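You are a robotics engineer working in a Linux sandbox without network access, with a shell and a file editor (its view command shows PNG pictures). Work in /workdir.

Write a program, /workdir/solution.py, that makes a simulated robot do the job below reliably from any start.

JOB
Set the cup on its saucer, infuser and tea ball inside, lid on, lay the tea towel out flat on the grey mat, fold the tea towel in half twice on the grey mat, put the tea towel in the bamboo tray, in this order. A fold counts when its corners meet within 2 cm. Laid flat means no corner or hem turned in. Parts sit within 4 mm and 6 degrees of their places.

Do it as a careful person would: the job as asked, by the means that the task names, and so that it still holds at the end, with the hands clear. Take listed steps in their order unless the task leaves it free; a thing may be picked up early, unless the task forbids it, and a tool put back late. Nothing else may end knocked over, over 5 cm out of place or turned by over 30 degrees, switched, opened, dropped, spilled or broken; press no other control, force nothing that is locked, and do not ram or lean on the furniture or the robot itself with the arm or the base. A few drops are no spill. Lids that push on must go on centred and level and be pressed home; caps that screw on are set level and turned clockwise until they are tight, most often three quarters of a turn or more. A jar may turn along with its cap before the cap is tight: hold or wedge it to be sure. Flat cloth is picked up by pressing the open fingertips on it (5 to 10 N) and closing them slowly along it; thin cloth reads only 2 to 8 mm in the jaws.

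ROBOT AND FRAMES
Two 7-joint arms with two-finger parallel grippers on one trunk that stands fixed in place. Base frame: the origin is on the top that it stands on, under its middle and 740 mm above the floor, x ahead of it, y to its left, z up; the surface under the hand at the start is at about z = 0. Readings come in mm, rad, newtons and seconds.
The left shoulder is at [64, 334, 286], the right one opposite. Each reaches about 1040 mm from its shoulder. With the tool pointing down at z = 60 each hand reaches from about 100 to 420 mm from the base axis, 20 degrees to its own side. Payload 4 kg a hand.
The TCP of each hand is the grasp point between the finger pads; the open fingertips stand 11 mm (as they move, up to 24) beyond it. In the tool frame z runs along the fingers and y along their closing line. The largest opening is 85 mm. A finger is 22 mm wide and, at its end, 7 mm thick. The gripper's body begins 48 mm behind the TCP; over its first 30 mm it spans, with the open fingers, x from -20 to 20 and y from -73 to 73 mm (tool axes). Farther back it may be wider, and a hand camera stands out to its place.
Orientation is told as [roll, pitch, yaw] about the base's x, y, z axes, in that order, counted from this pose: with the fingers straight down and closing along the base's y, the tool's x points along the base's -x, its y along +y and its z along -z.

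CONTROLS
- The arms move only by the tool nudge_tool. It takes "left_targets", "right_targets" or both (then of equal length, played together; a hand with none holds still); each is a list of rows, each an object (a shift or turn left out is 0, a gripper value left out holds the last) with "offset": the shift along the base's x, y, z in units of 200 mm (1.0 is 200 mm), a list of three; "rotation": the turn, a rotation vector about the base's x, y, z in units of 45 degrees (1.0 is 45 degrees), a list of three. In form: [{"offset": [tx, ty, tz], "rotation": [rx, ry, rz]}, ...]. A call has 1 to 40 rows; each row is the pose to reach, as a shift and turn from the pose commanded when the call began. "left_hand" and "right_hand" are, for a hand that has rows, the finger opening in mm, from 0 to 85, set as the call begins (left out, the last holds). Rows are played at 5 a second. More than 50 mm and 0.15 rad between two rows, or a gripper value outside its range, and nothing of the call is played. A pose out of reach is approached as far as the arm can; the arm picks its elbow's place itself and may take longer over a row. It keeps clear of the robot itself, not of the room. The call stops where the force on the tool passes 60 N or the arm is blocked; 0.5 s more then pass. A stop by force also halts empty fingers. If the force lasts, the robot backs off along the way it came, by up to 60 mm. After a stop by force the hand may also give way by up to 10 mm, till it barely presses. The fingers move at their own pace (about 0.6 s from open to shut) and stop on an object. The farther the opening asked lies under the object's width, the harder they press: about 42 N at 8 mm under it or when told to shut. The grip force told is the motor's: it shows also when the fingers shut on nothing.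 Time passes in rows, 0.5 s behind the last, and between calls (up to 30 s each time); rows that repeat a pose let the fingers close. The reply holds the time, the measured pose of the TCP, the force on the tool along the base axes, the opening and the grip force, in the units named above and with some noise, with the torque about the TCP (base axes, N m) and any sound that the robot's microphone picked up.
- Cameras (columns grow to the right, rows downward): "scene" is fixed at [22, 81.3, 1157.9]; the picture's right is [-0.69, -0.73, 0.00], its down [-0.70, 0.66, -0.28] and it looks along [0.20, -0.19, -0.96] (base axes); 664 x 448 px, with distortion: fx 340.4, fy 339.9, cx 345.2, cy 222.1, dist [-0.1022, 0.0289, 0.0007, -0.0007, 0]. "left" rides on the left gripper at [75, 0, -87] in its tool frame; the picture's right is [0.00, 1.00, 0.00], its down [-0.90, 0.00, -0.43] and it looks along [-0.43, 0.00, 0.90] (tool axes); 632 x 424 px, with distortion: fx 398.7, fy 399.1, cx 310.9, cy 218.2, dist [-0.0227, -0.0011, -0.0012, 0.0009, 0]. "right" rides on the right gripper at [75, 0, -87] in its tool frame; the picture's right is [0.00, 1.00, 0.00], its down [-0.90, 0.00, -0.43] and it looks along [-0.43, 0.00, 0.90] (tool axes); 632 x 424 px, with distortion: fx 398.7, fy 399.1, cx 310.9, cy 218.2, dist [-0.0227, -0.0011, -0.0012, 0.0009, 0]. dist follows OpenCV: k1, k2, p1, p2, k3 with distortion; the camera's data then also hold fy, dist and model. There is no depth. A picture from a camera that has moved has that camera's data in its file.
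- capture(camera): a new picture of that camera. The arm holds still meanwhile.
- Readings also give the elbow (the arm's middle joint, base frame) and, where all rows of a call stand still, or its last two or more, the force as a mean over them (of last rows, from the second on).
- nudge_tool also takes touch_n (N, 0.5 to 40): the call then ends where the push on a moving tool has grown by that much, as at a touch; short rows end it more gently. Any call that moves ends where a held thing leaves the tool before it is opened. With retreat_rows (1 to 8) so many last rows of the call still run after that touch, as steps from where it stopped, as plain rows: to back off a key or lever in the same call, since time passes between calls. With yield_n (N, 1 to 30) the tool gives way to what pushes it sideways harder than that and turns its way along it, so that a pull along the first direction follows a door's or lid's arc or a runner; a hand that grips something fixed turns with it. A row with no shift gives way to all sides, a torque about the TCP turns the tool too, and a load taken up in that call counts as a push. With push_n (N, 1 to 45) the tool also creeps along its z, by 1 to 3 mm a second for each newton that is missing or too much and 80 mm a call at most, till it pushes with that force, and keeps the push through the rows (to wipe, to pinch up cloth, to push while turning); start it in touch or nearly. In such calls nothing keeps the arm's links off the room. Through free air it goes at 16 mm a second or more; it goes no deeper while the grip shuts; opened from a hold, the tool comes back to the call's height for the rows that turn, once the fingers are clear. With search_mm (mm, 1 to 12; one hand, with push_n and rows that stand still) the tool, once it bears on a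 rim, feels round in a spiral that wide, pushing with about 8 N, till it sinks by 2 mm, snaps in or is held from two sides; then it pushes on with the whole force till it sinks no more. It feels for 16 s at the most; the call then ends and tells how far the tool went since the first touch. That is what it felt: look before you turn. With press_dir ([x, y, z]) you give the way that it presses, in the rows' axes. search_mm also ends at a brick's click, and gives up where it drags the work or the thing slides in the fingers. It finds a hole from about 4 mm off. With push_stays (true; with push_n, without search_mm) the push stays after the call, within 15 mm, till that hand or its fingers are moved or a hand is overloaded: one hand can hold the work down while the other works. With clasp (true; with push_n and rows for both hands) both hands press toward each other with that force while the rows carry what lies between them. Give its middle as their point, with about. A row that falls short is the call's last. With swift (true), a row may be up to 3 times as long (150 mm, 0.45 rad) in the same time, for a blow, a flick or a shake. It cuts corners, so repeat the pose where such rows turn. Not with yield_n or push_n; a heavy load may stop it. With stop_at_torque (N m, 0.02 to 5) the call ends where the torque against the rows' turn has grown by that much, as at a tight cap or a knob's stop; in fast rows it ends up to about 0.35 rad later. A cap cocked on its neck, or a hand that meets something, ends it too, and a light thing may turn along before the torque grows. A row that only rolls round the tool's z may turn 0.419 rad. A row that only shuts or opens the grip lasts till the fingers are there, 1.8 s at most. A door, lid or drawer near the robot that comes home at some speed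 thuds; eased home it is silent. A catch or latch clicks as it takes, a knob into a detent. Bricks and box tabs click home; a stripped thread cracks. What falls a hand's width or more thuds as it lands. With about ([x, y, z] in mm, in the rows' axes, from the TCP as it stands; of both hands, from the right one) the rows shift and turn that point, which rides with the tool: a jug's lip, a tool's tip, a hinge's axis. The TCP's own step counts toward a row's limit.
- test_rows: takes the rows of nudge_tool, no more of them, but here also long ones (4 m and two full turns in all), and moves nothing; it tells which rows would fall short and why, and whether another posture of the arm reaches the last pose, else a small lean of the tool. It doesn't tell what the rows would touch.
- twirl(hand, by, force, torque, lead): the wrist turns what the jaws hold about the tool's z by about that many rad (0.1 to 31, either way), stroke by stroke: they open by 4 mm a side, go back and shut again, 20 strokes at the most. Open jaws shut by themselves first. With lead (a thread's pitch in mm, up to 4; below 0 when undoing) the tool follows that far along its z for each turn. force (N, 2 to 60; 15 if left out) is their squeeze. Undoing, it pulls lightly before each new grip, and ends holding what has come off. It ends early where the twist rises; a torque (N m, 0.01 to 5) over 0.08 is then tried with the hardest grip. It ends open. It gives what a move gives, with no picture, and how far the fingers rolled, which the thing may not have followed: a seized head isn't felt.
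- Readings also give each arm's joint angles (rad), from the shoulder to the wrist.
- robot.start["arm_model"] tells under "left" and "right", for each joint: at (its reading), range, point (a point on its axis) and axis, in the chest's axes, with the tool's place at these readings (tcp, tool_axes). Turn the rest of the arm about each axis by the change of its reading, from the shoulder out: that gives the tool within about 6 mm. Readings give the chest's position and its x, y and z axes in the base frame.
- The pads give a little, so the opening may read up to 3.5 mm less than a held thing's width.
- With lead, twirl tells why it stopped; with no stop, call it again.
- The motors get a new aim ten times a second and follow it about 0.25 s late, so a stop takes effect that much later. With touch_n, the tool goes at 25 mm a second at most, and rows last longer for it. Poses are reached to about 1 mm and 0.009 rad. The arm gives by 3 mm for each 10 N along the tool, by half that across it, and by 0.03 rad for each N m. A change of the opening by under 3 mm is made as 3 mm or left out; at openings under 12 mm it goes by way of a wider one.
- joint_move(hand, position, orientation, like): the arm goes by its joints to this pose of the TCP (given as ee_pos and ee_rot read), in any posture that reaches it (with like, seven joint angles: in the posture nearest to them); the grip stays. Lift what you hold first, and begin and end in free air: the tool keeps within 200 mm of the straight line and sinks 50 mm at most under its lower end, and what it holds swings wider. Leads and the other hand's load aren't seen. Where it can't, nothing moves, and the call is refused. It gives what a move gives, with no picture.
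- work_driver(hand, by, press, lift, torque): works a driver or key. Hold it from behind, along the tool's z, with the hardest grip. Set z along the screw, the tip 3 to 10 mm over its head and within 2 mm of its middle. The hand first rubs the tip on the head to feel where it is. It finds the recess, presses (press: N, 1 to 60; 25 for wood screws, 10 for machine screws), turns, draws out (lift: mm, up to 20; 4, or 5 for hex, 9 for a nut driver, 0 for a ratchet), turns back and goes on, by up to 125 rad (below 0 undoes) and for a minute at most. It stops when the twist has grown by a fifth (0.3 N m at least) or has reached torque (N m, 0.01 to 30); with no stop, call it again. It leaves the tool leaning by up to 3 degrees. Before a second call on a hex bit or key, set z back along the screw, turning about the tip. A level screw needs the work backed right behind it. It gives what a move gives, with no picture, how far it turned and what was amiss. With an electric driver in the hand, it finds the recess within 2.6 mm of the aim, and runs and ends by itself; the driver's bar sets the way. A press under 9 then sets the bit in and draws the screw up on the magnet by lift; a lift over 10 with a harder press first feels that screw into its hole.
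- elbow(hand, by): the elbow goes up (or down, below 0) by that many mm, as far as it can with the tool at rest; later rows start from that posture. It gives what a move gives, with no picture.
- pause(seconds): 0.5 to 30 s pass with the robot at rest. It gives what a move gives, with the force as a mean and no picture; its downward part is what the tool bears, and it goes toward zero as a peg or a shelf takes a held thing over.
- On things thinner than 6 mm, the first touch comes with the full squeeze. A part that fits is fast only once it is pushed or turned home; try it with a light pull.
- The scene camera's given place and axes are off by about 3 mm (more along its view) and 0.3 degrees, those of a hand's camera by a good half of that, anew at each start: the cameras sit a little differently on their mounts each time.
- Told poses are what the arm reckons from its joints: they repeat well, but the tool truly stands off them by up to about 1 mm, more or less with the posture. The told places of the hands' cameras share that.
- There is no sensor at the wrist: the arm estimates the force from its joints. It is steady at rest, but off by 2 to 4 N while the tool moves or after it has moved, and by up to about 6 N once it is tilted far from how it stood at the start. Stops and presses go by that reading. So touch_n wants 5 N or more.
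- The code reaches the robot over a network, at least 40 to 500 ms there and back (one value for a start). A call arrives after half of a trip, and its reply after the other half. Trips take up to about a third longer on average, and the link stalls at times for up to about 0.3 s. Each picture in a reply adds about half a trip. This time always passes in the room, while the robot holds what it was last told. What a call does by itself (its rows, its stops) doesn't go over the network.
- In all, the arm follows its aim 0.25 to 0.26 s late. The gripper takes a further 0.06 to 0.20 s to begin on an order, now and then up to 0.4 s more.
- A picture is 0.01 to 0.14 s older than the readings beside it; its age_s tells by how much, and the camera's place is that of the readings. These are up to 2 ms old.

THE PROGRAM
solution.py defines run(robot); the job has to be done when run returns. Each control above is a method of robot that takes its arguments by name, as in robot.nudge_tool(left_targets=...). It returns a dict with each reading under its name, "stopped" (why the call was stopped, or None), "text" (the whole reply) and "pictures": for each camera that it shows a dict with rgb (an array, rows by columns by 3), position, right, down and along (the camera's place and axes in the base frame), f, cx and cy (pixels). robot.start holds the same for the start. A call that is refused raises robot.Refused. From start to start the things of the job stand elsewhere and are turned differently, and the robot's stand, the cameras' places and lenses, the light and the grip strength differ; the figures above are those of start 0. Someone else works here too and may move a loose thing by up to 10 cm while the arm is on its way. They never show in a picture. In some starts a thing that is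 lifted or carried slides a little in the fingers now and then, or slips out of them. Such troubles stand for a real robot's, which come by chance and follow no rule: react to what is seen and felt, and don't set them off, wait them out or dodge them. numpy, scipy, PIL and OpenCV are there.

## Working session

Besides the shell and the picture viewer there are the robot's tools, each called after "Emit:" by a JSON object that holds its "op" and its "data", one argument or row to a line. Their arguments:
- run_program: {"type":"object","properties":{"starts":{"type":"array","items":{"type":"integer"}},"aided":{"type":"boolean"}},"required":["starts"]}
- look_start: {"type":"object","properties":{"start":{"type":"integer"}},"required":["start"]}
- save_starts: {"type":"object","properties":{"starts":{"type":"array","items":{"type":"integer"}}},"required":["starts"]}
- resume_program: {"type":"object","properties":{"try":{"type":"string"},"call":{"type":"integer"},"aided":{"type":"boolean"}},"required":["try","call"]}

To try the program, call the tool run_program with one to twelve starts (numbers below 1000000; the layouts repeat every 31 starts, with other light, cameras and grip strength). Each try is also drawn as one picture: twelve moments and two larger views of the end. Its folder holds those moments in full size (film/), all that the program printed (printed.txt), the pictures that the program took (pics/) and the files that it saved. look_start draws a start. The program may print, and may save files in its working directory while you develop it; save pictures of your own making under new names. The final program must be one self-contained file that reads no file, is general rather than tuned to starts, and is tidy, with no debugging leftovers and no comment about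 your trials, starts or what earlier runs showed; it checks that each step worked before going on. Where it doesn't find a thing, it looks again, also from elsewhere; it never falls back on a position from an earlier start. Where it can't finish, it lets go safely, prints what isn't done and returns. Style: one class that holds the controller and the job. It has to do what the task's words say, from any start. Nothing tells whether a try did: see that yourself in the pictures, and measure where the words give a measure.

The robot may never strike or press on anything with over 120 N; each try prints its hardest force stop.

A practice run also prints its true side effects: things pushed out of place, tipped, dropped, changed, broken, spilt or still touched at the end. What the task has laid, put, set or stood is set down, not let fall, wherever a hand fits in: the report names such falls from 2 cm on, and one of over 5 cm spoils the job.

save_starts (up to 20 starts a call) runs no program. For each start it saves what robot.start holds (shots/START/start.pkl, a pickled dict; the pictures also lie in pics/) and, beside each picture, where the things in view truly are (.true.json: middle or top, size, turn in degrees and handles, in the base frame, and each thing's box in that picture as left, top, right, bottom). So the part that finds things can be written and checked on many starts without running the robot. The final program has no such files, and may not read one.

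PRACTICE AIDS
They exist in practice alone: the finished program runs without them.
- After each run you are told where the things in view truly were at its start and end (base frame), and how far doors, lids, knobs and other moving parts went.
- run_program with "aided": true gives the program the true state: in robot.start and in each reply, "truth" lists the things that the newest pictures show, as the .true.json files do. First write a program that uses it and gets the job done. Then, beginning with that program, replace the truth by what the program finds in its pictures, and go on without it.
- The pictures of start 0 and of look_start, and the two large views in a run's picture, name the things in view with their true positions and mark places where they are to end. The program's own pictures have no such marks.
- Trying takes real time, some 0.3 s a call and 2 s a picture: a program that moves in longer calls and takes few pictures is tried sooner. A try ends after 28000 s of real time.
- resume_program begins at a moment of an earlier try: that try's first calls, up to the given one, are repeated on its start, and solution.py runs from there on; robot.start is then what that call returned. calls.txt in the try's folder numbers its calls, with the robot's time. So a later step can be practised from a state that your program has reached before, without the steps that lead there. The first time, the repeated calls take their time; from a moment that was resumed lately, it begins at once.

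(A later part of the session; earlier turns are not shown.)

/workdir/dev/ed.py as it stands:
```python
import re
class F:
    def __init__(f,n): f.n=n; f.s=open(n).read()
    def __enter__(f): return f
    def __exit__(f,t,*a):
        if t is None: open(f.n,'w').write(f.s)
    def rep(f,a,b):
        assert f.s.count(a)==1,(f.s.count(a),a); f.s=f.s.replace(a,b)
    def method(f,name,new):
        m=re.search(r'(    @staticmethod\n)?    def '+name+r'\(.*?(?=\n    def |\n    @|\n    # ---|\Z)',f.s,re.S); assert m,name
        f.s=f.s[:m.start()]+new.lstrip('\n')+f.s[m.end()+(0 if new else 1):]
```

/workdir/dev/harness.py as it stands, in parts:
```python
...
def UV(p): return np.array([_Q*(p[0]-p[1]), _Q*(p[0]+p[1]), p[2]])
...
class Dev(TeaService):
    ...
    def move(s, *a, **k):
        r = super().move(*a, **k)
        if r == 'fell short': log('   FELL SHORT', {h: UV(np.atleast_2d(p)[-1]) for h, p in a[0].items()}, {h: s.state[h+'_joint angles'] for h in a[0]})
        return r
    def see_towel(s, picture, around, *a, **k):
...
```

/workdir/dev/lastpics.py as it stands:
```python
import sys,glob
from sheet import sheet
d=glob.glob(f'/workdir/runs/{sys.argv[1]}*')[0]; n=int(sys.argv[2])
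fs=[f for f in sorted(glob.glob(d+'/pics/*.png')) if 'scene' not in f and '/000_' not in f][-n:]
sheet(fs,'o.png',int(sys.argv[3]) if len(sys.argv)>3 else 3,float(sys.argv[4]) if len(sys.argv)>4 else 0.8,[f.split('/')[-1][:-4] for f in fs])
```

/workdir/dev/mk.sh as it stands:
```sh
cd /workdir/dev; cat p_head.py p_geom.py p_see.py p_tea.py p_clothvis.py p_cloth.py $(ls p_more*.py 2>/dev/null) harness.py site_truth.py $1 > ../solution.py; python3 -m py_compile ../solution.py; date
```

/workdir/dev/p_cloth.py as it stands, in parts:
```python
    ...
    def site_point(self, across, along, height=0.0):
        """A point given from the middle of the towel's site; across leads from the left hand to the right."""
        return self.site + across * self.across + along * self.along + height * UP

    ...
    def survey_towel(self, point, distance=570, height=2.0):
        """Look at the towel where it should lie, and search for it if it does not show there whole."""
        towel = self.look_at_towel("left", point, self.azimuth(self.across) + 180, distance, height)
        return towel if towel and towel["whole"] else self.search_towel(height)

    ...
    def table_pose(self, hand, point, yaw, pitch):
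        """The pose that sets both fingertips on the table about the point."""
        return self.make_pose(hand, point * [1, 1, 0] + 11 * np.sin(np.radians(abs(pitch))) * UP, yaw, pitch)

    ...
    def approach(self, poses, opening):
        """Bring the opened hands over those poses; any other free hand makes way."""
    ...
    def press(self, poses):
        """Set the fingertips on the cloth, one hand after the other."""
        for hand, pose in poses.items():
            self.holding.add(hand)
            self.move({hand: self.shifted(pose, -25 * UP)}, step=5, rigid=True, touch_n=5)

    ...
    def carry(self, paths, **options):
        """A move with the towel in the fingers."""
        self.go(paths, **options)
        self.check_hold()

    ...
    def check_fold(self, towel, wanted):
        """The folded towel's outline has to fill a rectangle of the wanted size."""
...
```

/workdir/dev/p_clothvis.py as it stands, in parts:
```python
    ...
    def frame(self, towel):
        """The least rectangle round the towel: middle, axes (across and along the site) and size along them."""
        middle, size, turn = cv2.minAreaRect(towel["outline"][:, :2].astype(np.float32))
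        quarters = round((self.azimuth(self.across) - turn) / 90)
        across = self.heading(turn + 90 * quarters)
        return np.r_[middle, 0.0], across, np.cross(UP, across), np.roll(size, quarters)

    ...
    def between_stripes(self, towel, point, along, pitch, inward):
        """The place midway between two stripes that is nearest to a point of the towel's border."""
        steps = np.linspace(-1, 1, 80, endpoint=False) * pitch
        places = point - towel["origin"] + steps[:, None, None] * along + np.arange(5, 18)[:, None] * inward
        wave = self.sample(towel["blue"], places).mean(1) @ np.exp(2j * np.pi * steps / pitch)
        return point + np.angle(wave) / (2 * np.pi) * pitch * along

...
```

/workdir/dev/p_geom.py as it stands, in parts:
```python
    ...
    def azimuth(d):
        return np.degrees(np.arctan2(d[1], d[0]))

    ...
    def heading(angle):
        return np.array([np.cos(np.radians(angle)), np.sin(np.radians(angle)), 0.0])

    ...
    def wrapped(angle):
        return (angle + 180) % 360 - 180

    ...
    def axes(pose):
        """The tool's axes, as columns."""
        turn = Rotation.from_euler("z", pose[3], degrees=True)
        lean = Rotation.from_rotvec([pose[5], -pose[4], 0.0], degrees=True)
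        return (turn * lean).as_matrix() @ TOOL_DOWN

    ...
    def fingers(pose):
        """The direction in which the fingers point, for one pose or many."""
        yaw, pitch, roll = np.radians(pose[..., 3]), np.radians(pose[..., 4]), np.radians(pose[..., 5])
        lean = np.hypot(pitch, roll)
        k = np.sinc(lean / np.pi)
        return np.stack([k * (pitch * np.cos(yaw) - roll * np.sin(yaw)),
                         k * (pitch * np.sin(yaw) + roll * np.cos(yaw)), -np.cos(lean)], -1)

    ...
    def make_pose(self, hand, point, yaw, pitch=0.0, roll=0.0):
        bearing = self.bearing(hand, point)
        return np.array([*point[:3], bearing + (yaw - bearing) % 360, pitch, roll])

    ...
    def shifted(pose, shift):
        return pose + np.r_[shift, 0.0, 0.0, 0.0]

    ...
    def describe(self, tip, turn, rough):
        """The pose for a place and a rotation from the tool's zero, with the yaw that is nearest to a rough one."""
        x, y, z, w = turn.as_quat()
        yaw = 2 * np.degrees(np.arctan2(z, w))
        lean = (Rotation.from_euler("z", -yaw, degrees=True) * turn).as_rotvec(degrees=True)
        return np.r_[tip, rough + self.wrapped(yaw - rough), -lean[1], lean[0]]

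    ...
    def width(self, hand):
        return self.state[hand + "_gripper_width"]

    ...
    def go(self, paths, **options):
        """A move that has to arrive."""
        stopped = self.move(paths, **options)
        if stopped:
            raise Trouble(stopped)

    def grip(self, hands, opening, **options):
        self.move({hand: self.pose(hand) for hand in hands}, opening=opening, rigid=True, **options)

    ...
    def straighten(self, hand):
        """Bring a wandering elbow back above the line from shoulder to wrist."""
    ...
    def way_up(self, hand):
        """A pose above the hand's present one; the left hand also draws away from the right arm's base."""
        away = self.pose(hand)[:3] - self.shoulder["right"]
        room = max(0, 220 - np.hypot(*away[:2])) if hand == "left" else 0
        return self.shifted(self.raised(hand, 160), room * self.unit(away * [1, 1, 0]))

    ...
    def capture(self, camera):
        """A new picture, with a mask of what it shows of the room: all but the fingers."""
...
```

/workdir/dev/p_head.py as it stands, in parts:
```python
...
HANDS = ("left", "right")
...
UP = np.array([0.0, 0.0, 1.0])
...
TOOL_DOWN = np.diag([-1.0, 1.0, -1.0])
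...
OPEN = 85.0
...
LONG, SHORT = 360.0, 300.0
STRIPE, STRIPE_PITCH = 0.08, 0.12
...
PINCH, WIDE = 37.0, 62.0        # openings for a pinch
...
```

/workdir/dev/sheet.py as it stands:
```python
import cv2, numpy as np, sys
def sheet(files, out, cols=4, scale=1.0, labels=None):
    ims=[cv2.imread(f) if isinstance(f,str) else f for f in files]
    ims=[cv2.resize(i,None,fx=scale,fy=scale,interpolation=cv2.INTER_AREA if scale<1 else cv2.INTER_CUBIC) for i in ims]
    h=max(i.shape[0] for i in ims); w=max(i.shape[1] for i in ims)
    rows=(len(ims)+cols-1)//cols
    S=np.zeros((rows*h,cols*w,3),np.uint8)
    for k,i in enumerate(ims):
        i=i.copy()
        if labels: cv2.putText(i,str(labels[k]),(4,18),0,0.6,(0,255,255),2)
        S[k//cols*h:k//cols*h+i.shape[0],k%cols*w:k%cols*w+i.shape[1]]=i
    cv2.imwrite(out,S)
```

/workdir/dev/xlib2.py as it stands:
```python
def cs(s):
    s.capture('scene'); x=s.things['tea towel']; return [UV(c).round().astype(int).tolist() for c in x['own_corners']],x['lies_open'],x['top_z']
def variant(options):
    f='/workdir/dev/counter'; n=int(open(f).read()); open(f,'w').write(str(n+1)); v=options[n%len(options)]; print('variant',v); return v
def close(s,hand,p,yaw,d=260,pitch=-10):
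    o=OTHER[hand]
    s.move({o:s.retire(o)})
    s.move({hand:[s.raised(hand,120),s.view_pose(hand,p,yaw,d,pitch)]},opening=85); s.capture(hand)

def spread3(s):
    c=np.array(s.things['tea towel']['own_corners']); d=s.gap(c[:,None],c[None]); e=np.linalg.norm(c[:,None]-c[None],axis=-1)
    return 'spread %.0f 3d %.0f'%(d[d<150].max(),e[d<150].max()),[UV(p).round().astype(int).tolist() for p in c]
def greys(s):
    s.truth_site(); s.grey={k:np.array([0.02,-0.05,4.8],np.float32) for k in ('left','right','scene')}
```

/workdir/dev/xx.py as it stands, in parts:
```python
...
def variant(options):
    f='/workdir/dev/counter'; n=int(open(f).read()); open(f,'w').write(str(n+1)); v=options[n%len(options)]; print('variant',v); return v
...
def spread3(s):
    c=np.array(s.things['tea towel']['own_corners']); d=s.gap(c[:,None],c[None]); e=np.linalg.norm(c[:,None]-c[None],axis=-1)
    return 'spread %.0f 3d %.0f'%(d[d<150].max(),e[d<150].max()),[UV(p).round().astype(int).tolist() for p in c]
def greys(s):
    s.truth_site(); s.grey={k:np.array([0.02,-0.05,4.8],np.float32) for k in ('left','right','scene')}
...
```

```bash
cd /workdir/dev; cat > xj.py <<'EOF'
def aimed(s,key):
    swing, lean, turn = key[3], key[4], -90
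    pose = s.make_pose("left", s.site, s.azimuth(-s.along))
    return np.r_[key[:3], pose[3] + swing + turn, lean * s.heading(-turn)[:2]]
def fold2(s,sheet,v):
    _, across, along, _ = s.frame(sheet)
    corners = s.corners(sheet)
    def P(k,cam='left'):
        s.capture(cam); c=np.array([UV(p) for p in s.things['tea towel']['own_corners']])
        print(k,s.n,[s.width(h) for h in HANDS],[UV(s.pose(h)).round().astype(int).tolist() for h in HANDS],c.round().astype(int).tolist(),s.things['tea towel']['top_z'])
    hem = s.between_stripes(sheet, corners[2:].mean(0), across, STRIPE_PITCH * SHORT, -along)
    spine = s.between_stripes(sheet, corners[:2].mean(0), across, STRIPE_PITCH * SHORT, along)
    lean=v['lean']; L=np.radians(lean); W=v['W']; u=min((hem-s.site)@s.across,v['umax'])
    normal=np.sin(L)*UP-np.cos(L)*s.along
    def key(a,z,o=W): return aimed(s,np.r_[s.site_point(u+v['off'],a,z)+o/2*normal,0,lean])
    up=aimed(s,np.r_[s.site_point(u,s.edge+20,160),0,0])
    s.go({'left':[s.way_up('left'),up]},opening=W); s.straighten('left'); s.holding.add('left')
    s.go({'left':[key(s.edge+20,30),key(s.edge+14,v['low'])]},rigid=True)
    s.move({'left':key(s.edge-20,v['low'])},step=4,rigid=True,touch_n=6)
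    edge=(s.pose('left')[:3]-W/2*normal-s.site)@s.along; print('edge',edge,s.edge)
    s.go({'left':key(edge+3,v['low'])},rigid=True)
    r = s.table_pose('right',hem-v['back']*along,s.azimuth(-along),-15)
    s.approach({'right':r},OPEN); s.press({'right':r})
    goal=s.site_point(u,edge+v['over']); turn=Rotation.from_euler('z',s.azimuth(s.across)-s.azimuth(across),degrees=True)
    p=s.pose('right'); p[:3]=goal+turn.apply(p[:3]-hem); p[3]+=s.wrapped(s.azimuth(s.across)-s.azimuth(across)); spine=goal+turn.apply(spine-hem)
    s.go({'right':p},step=12,rigid=True,push_n=5)
    P('slid'); s.capture('right')
    s.go({'left':key(edge+3,2)},step=6,rigid=True)
    P('up')
    s.move({'left':key(edge,8,0)},opening=0,hold=1,step=5,rigid=True)
    P('shut'); s.capture('right')
    pinch=s.table_pose('right',spine+12*s.along+v['roff']*s.across,s.azimuth(-s.along),-10)
    s.go({'right':[s.shifted(s.pose('right'),30*UP)]},rigid=True)
    s.go({'right':[s.shifted(pinch,30*UP),s.shifted(pinch,12*UP)]},opening=PINCH)
    s.move({'right': s.shifted(pinch, -10 * UP)}, step=5, rigid=True, touch_n=6); s.grip(['right'], 0, hold=1, push_n=8)
    P('pinched')
    poses = {hand: s.pose(hand) for hand in HANDS}
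    for h in HANDS: poses[h][2]=0
    middle=(poses['left'][:3]+poses['right'][:3])/2
    def course(*keys):
        paths = {hand: [] for hand in HANDS}
        for (place, turn, tilt, ahead, low), hand in product(keys, HANDS):
            spin = Rotation.from_euler("z", turn, degrees=True)
            motion = spin * Rotation.from_rotvec(-tilt*(hand=='right') * s.along, degrees=True)
            paths[hand].append(s.describe(place + spin.apply(poses[hand][:3] - middle+(hand=='right')*(ahead*s.across-low*UP)), motion * Rotation.from_matrix(s.axes(poses[hand]) @ TOOL_DOWN), poses[hand][3] + turn))
        return paths
    U=v['u']; above, outside = middle + 150 * UP-40*s.along, s.site_point(U, 265, 155)
    s.carry(course(*[(above + share * (outside - above), 90*share, 0, 0, 10) for share in np.linspace(0, 1, 7)],(s.site_point(U, 265, v['hang']), 90, 0,0,10)), step=25, hold=2, rigid=True)
    P('hang')
    s.carry(course((s.site_point(U,165,85),86,10,0,10),(s.site_point(U-15,60,26),75,30,6,10),(s.site_point(U-25,22,12),72,35,10,4)), step=20, rigid=True)
    P('laid')
    s.grip(HANDS,16); s.holding.clear()
    p=s.pose('left')
    s.move({'left':[s.shifted(p,-35*s.fingers(p)),s.shifted(p,-45*s.fingers(p)+40*UP)],'right':s.shifted(s.pose('right'),-60*s.fingers(s.pose('right')))},step=12,rigid=True)
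    P('off')
    p=s.pose('left'); s.move({'left':[s.shifted(p,120*UP)+[0,0,0,-50,0,0],np.r_[p[:2],200,p[3]-70,0,0]]})
    return s.check_fold(s.survey_towel(s.site_point(U, 90), 400, 10), (LONG / 2, SHORT / 2))
def experiment(s):
    greys(s); s.PROBE=True
    t=s.see_towel(s.capture('left'),s.site_point(0,85),6)
    v=variant([dict(off=14,roff=0,lean=60,W=36,low=-20,back=75,over=18,umax=0,u=30,hang=112)])
    t=fold2(s,t,v); print(s.n,spread3(s),s.frame(t)[3])
EOF
cat xlib2.py xj.py > xx.py; bash mk.sh xx.py
```

```text
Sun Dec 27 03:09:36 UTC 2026
```

Emit:
{"op": "resume_program", "data": {
  "try": "061_start1",
  "call": 71,
  "aided": true
}}

```text
start 1: the program ran to its end; ended at 221 s after 23 calls; force stops 0; side effects: blue towel is still touched; picture: runs/128_start1/film.png
truly, at the start (base frame, mm): wooden saucer middle [117.0, -133.0, 8.0], turned -60.0 degrees; tall tea cup middle [160.0, 39.0, 39.0], turned 42.0 degrees; tea infuser middle [99.0, 108.0, 29.0], turned 42.0 degrees; tea ball middle [170.0, 171.0, 16.0], turned 42.0 degrees; tea cup lid middle [231.0, 103.0, 19.0], turned 42.0 degrees; tea towel middle [531.0, -667.0, 18.0], its own corners [[549.0, -780.0, 1.0], [497.0, -696.0, 3.0], [507.0, -511.0, 1.0], [498.0, -713.0, 6.0]], 20% lying open; grey mat top [300.0, -223.0, 0.0], turned 135.0 degrees; towel basket top [629.0, -344.0, 4.0], turned 134.0 degrees; bamboo tray middle [629.0, -344.0, 14.0], turned 134.0 degrees
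truly, at the end (base frame, mm): wooden saucer middle [117.0, -133.0, 8.0], turned -60.0 degrees; tall tea cup middle [160.0, 39.0, 39.0], turned 42.0 degrees; tea infuser middle [99.0, 108.0, 29.0], turned 42.0 degrees; tea ball middle [170.0, 171.0, 16.0], turned 42.0 degrees; tea cup lid middle [231.0, 103.0, 19.0], turned 42.0 degrees; tea towel middle [617.0, -66.0, 20.0], its own corners [[585.0, -53.0, -69.0], [614.0, -45.0, -73.0], [616.0, -47.0, -79.0], [592.0, -48.0, -78.0]], 9% lying open; towel basket top [629.0, -344.0, 4.0], turned 134.0 degrees; bamboo tray middle [629.0, -344.0, 14.0], turned 134.0 degrees; black tray middle [164.0, 103.0, 7.0], turned 132.0 degrees
variant {'off': 14, 'roff': 0, 'lean': 60, 'W': 36, 'low': -20, 'back': 75, 'over': 18, 'umax': 0, 'u': 30, 'hang': 112}
edge 214.4914620050359 217.0
slid 11 [36.0, 85.1] [[407, 337, -5], [394, 286, -8]] [[250, 329, 2], [544, 329, 1], [548, 326, 1], [250, 328, 1]] 10.0
up 14 [36.0, 85.1] [[408, 337, 18], [394, 287, -8]] [[250, 329, 2], [544, 329, 1], [548, 326, 1], [250, 328, 1]] 10.0
shut 16 [0.0, 85.1] [[407, 342, 8], [394, 287, -8]] [[250, 329, 2], [544, 329, 1], [548, 326, 1], [250, 328, 1]] 10.0
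pinched 22 [0.0, 3.2] [[407, 342, 8], [398, 198, 3]] [[253, 315, 2], [541, 315, 2], [544, 311, 1], [253, 315, 1]] 23.0
EXC ^^^^^^^^^^^^^^^^^^^^^^^^^^^^^^^^^^^^^^^^^^^^^^^^^^^^^^^^^^^^^^^
  File "solution.py", line 931, in carry
    self.check_hold()
    ~~~~~~~~~~~~~~~^^
  File "solution.py", line 926, in check_hold
    raise Trouble("the towel is not in the fingers")
<run_path>.Trouble: the towel is not in the fingers
```

```bash
cd /workdir/dev; tail -12 ../runs/128_start1/log.txt | cut -c1-220; python3 lastpics.py 128 11 4 0.75
```

```text
    t=fold2(s,t,v); print(s.n,spread3(s),s.frame(t)[3])
  File "solution.py", line 1471, in fold2
    s.carry(course(*[(above + share * (outside - above), 90*share, 0, 0, 10) for share in np.linspace(0, 1, 7)],(s.site_point(U, 265, v['hang']), 90, 0,0,10)), step=25, hold=2, rigid=True)
    ~~~~~~~^^^^^^^^^^^^^^^^^^^^^^^^^^^^^^^^^^^^^^^^^^^^^^^^^^^^^^^^^^^^^^^^^^^^^^^^^^^^^^^^^^^^^^^^^^^^^^^^^^^^^^^^^^^^^^^^^^^^^^^^^^^^^^^^^^^^^^^^^^^^^^^^^^^^^^^^^^^^^^^^^^^^^^^^^^^^^^^^^
  File "solution.py", line 931, in carry
    self.check_hold()
    ~~~~~~~~~~~~~~~^^
  File "solution.py", line 926, in check_hold
    raise Trouble("the towel is not in the fingers")
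<run_path>.Trouble: the towel is not in the fingers

real 113
```

View /workdir/dev/o.png

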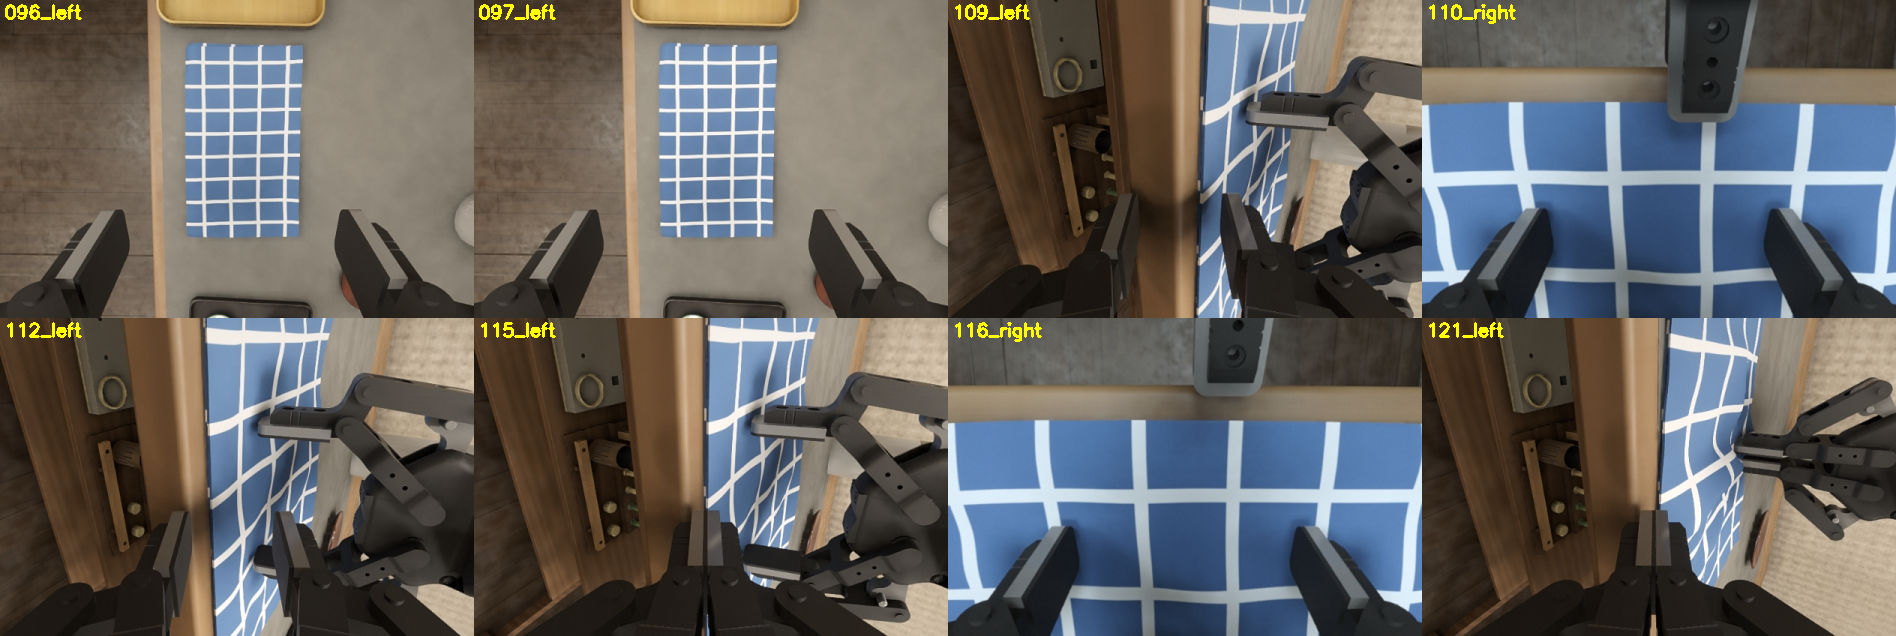

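```bash
cd /workdir/dev; sed -n 3,20p ../runs/128_start1/log.txt | cut -c1-230; sed -n 3,14p ../runs/102_start1/log.txt | cut -c1-200
```

```text
   seen 1 whole True area 0.485 [([544, 111], 0.51), ([548, 286], 0.8), ([248, 288], 0.76), ([249, 110], 0.43)]
#2 t=178.9  L[393.6 364.9 160. ] tw171 [-0.  0.] w36.0 F[ 0 -1  1]
#3 t=181.8  L[406.8 350.8  -3.2] tw173 [-0. 60.] w36.0 F[ 1 -1  1]
#4 t=184.1  L[407.6 333.9  -4.3] tw175 [-0. 60.] w36.0 F[1 0 0] stopped in row 7 (left hand): the force on the tool changed by as much as was asked; the c
#5 t=185.2  L[406.8 336.6  -5.4] tw174 [-0. 60.] w36.0 F[ 0 -2  0]
#6 t=189.0  R[393.3 213.3 152. ] tw196 [-15.   0.] w85.1 F[0 0 0] E[ 392. -110.  682.]
#7 t=194.3 joint_move R[392.8 213.  151.9] tw196 [-15.  -0.] w85.1 F[ 2 -1 -1] E[261. -63. 687.] [0.951, 0.3, 0.654, 2.082, -0.504, 0.639, 0.829]
#8 t=195.8  R[394.5 213.5  15. ] tw197 [-15.  -0.] w85.1 F[0 0 1] E[345.  35. 634.]
#9 t=198.2  R[393.2 213.4  -8. ] tw196 [-15.  -0.] w85.1 F[-1 -1  3] E[397.  40. 616.] stopped in row 7 (right hand): the force on the tool changed by as much as was asked; the 
#10 t=200.4  R[393.9 286.5  -8.2] tw194 [-15.   0.] w85.1 F[-1 -1  2] E[303.  93. 595.]
#11 cap left [[250, 329, 2], [544, 329, 1], [548, 326, 1], [250, 328, 1]] 0.51 10.0
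#12 cap right [[250, 329, 2], [544, 329, 1], [548, 326, 1], [250, 328, 1]] 0.51 10.0
#13 t=203.1  L[407.8 337.5  17.8] tw174 [-0. 60.] w36.0 F[ 1 -2 -1]
#14 cap left [[250, 329, 2], [544, 329, 1], [548, 326, 1], [250, 328, 1]] 0.51 10.0
#15 t=205.3  L[407.1 342.1   8.3] tw174 [ 0. 60.] w0.0 F[ 0 -2  0]
#16 cap left [[250, 329, 2], [544, 329, 1], [548, 326, 1], [250, 328, 1]] 0.51 10.0
#17 cap right [[250, 329, 2], [544, 329, 1], [548, 326, 1], [250, 328, 1]] 0.51 10.0
#18 t=207.6  R[393.1 286.   20.4] tw194 [-15.   0.] w85.1 F[ 1  0 -2] E[286.  76. 611.]
   seen 1 whole True area 0.485 [([544, 111], 0.51), ([548, 286], 0.8), ([248, 288], 0.76), ([249, 110], 0.43)]
#2 cap scene [[249, 287, 2], [543, 286, 2], [547, 283, 1], [250, 286, 1]] 0.51 10.0
#3 t=180.1  L[200.2 384.5 220.7] tw164 [-0. -0.] w40.0 F[ 0 -1  1]
#4 t=183.8  L[199.4 374.2  16.1] tw166 [ 0. 85.] w40.0 F[ 2 -1  0]
#5 t=185.7  L[199.4 348.2  16.5] tw170 [-0. 85.] w40.0 F[ 1 -2  0]
#6 t=188.7  R[397.1 190.5 149.7] tw153 [0. 0.] w85.1 F[-1  0  0] E[392. -61. 669.]
#7 t=190.2  R[397.8 189.3  11.8] tw153 [0. 0.] w85.1 F[-1  0  1] E[426.  28. 612.]
#8 t=192.5  R[397.7 190.7 -11. ] tw153 [-0.  0.] w85.1 F[1 0 2] E[424.  46. 601.] stopped in row 7 (right hand): the force on the tool changed by as much as was asked; the 
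#9 t=194.5  R[328.9 239.8 -11.6] tw142 [-1.  0.] w85.6 F[ 0 -2  4] E[375.  83. 590.]
#10 cap left [[182, 334, 2], [476, 332, 2], [480, 329, 1], [183, 333, 1]] 0.51 10.0
#11 t=196.7  R[327.3 262.3 -11.3] tw141 [-0. -0.] w85.1 F[-1 -2  5] E[377.  91. 582.]
#12 cap left [[180, 358, 5], [474, 354, -4], [477, 351, -4], [182, 353, -2]] 0.51 12.0
```

```bash
cd /workdir/dev; python3 - <<'EOF'
from ed import F
with F('xj.py') as f:
    f.rep("s.go({'right':p},step=12,rigid=True,push_n=5)","s.grip(['right'],OPEN,push_n=9,hold=1); p[2]=s.pose('right')[2]; s.go({'right':p},step=12,rigid=True,push_n=9)")
    f.rep("s.azimuth(-along),-15)","s.azimuth(-along),0)")
EOF
cat xlib2.py xj.py > xx.py; bash mk.sh xx.py
```

```text
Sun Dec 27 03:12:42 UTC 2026
```

Emit:
{"op": "resume_program", "data": {
  "try": "061_start1",
  "call": 71,
  "aided": true
}}

```text
start 1: the program ran to its end; ended at 227 s after 29 calls; force stops 0; side effects: blue towel is still touched; picture: runs/129_start1/film.png
truly, at the start (base frame, mm): wooden saucer middle [117.0, -133.0, 8.0], turned -60.0 degrees; tall tea cup middle [160.0, 39.0, 39.0], turned 42.0 degrees; tea infuser middle [99.0, 108.0, 29.0], turned 42.0 degrees; tea ball middle [170.0, 171.0, 16.0], turned 42.0 degrees; tea cup lid middle [231.0, 103.0, 19.0], turned 42.0 degrees; tea towel middle [531.0, -667.0, 18.0], its own corners [[549.0, -780.0, 1.0], [497.0, -696.0, 3.0], [507.0, -511.0, 1.0], [498.0, -713.0, 6.0]], 20% lying open; grey mat top [300.0, -223.0, 0.0], turned 135.0 degrees; towel basket top [629.0, -344.0, 4.0], turned 134.0 degrees; bamboo tray middle [629.0, -344.0, 14.0], turned 134.0 degrees
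truly, at the end (base frame, mm): wooden saucer middle [117.0, -133.0, 8.0], turned -60.0 degrees; tall tea cup middle [160.0, 39.0, 39.0], turned 42.0 degrees; tea infuser middle [99.0, 108.0, 29.0], turned 42.0 degrees; tea cup lid middle [231.0, 103.0, 19.0], turned 42.0 degrees; tea towel middle [432.0, -136.0, 5.0], its own corners [[429.0, -29.0, 2.0], [438.0, -28.0, 16.0], [439.0, -27.0, 15.0], [441.0, -39.0, 14.0]], 26% lying open; grey mat top [300.0, -223.0, 0.0], turned 135.0 degrees; towel basket top [629.0, -344.0, 4.0], turned 134.0 degrees; bamboo tray middle [629.0, -344.0, 14.0], turned 134.0 degrees; black tray middle [164.0, 103.0, 7.0], turned 132.0 degrees
truly, parts that move: brown carton front bottom flap turns from 90 (shut) to 0 (open) degrees: 0 at the start, 0 to 0 on the way, 0 at the end
variant {'off': 14, 'roff': 0, 'lean': 60, 'W': 36, 'low': -20, 'back': 75, 'over': 18, 'umax': 0, 'u': 30, 'hang': 112}
edge 214.46923276737604 217.0
slid 11 [36.0, 85.6] [[407, 337, -6], [394, 286, -12]] [[252, 359, 1], [545, 353, -5], [549, 351, -5], [252, 354, -8]] 10.0
up 14 [34.7, 85.1] [[406, 338, 15], [394, 287, -11]] [[252, 361, -1], [543, 355, -9], [547, 354, -8], [253, 354, -11]] 10.0
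shut 16 [2.4, 85.6] [[408, 342, 11], [394, 287, -11]] [[254, 363, -1], [541, 356, -9], [547, 354, -9], [256, 356, -10]] 21.0
pinched 22 [2.4, 3.5] [[408, 342, 11], [397, 199, 3]] [[252, 351, 1], [543, 348, 1], [548, 346, 1], [255, 351, 0]] 22.0
hang 24 [2.4, 3.5] [[355, 400, 112], [498, 386, 98]] [[319, 380, -6], [319, 431, 15], [318, 409, 3], [334, 404, -14]] 121.0
laid 26 [2.4, 3.5] [[335, 177, 12], [472, 134, 7]] [[325, 281, 2], [331, 288, 16], [330, 289, 15], [341, 283, 14]] 29.0
off 29 [15.2, 15.7] [[331, 179, 15], [473, 134, 8]] [[324, 283, 2], [330, 290, 16], [330, 291, 15], [339, 284, 14]] 28.0
EXC , poses in self.rows_through(paths, step, rigid).items()}
                                                               ~~~~~~~~~~~~~~~~~^^^^^^^^^^^^^^^^^^^^
  File "solution.py", line 212, in rows_through
    raise Trouble("no smooth way for the arm")
<run_path>.Trouble: no smooth way for the arm
```

```bash
cd /workdir/dev; tail -12 ../runs/129_start1/log.txt | cut -c1-220; python3 lastpics.py 129 12 4 0.75
```

```text
    p=s.pose('left'); s.move({'left':[s.shifted(p,120*UP)+[0,0,0,-50,0,0],np.r_[p[:2],200,p[3]-70,0,0]]})
                      ~~~~~~^^^^^^^^^^^^^^^^^^^^^^^^^^^^^^^^^^^^^^^^^^^^^^^^^^^^^^^^^^^^^^^^^^^^^^^^^^^^^
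  File "solution.py", line 1333, in move
    r = super().move(*a, **k)
  File "solution.py", line 224, in move
    rows = {hand: poses + poses[-1:] * hold for hand, poses in self.rows_through(paths, step, rigid).items()}
                                                               ~~~~~~~~~~~~~~~~~^^^^^^^^^^^^^^^^^^^^
  File "solution.py", line 212, in rows_through
    raise Trouble("no smooth way for the arm")
<run_path>.Trouble: no smooth way for the arm

real 196
```

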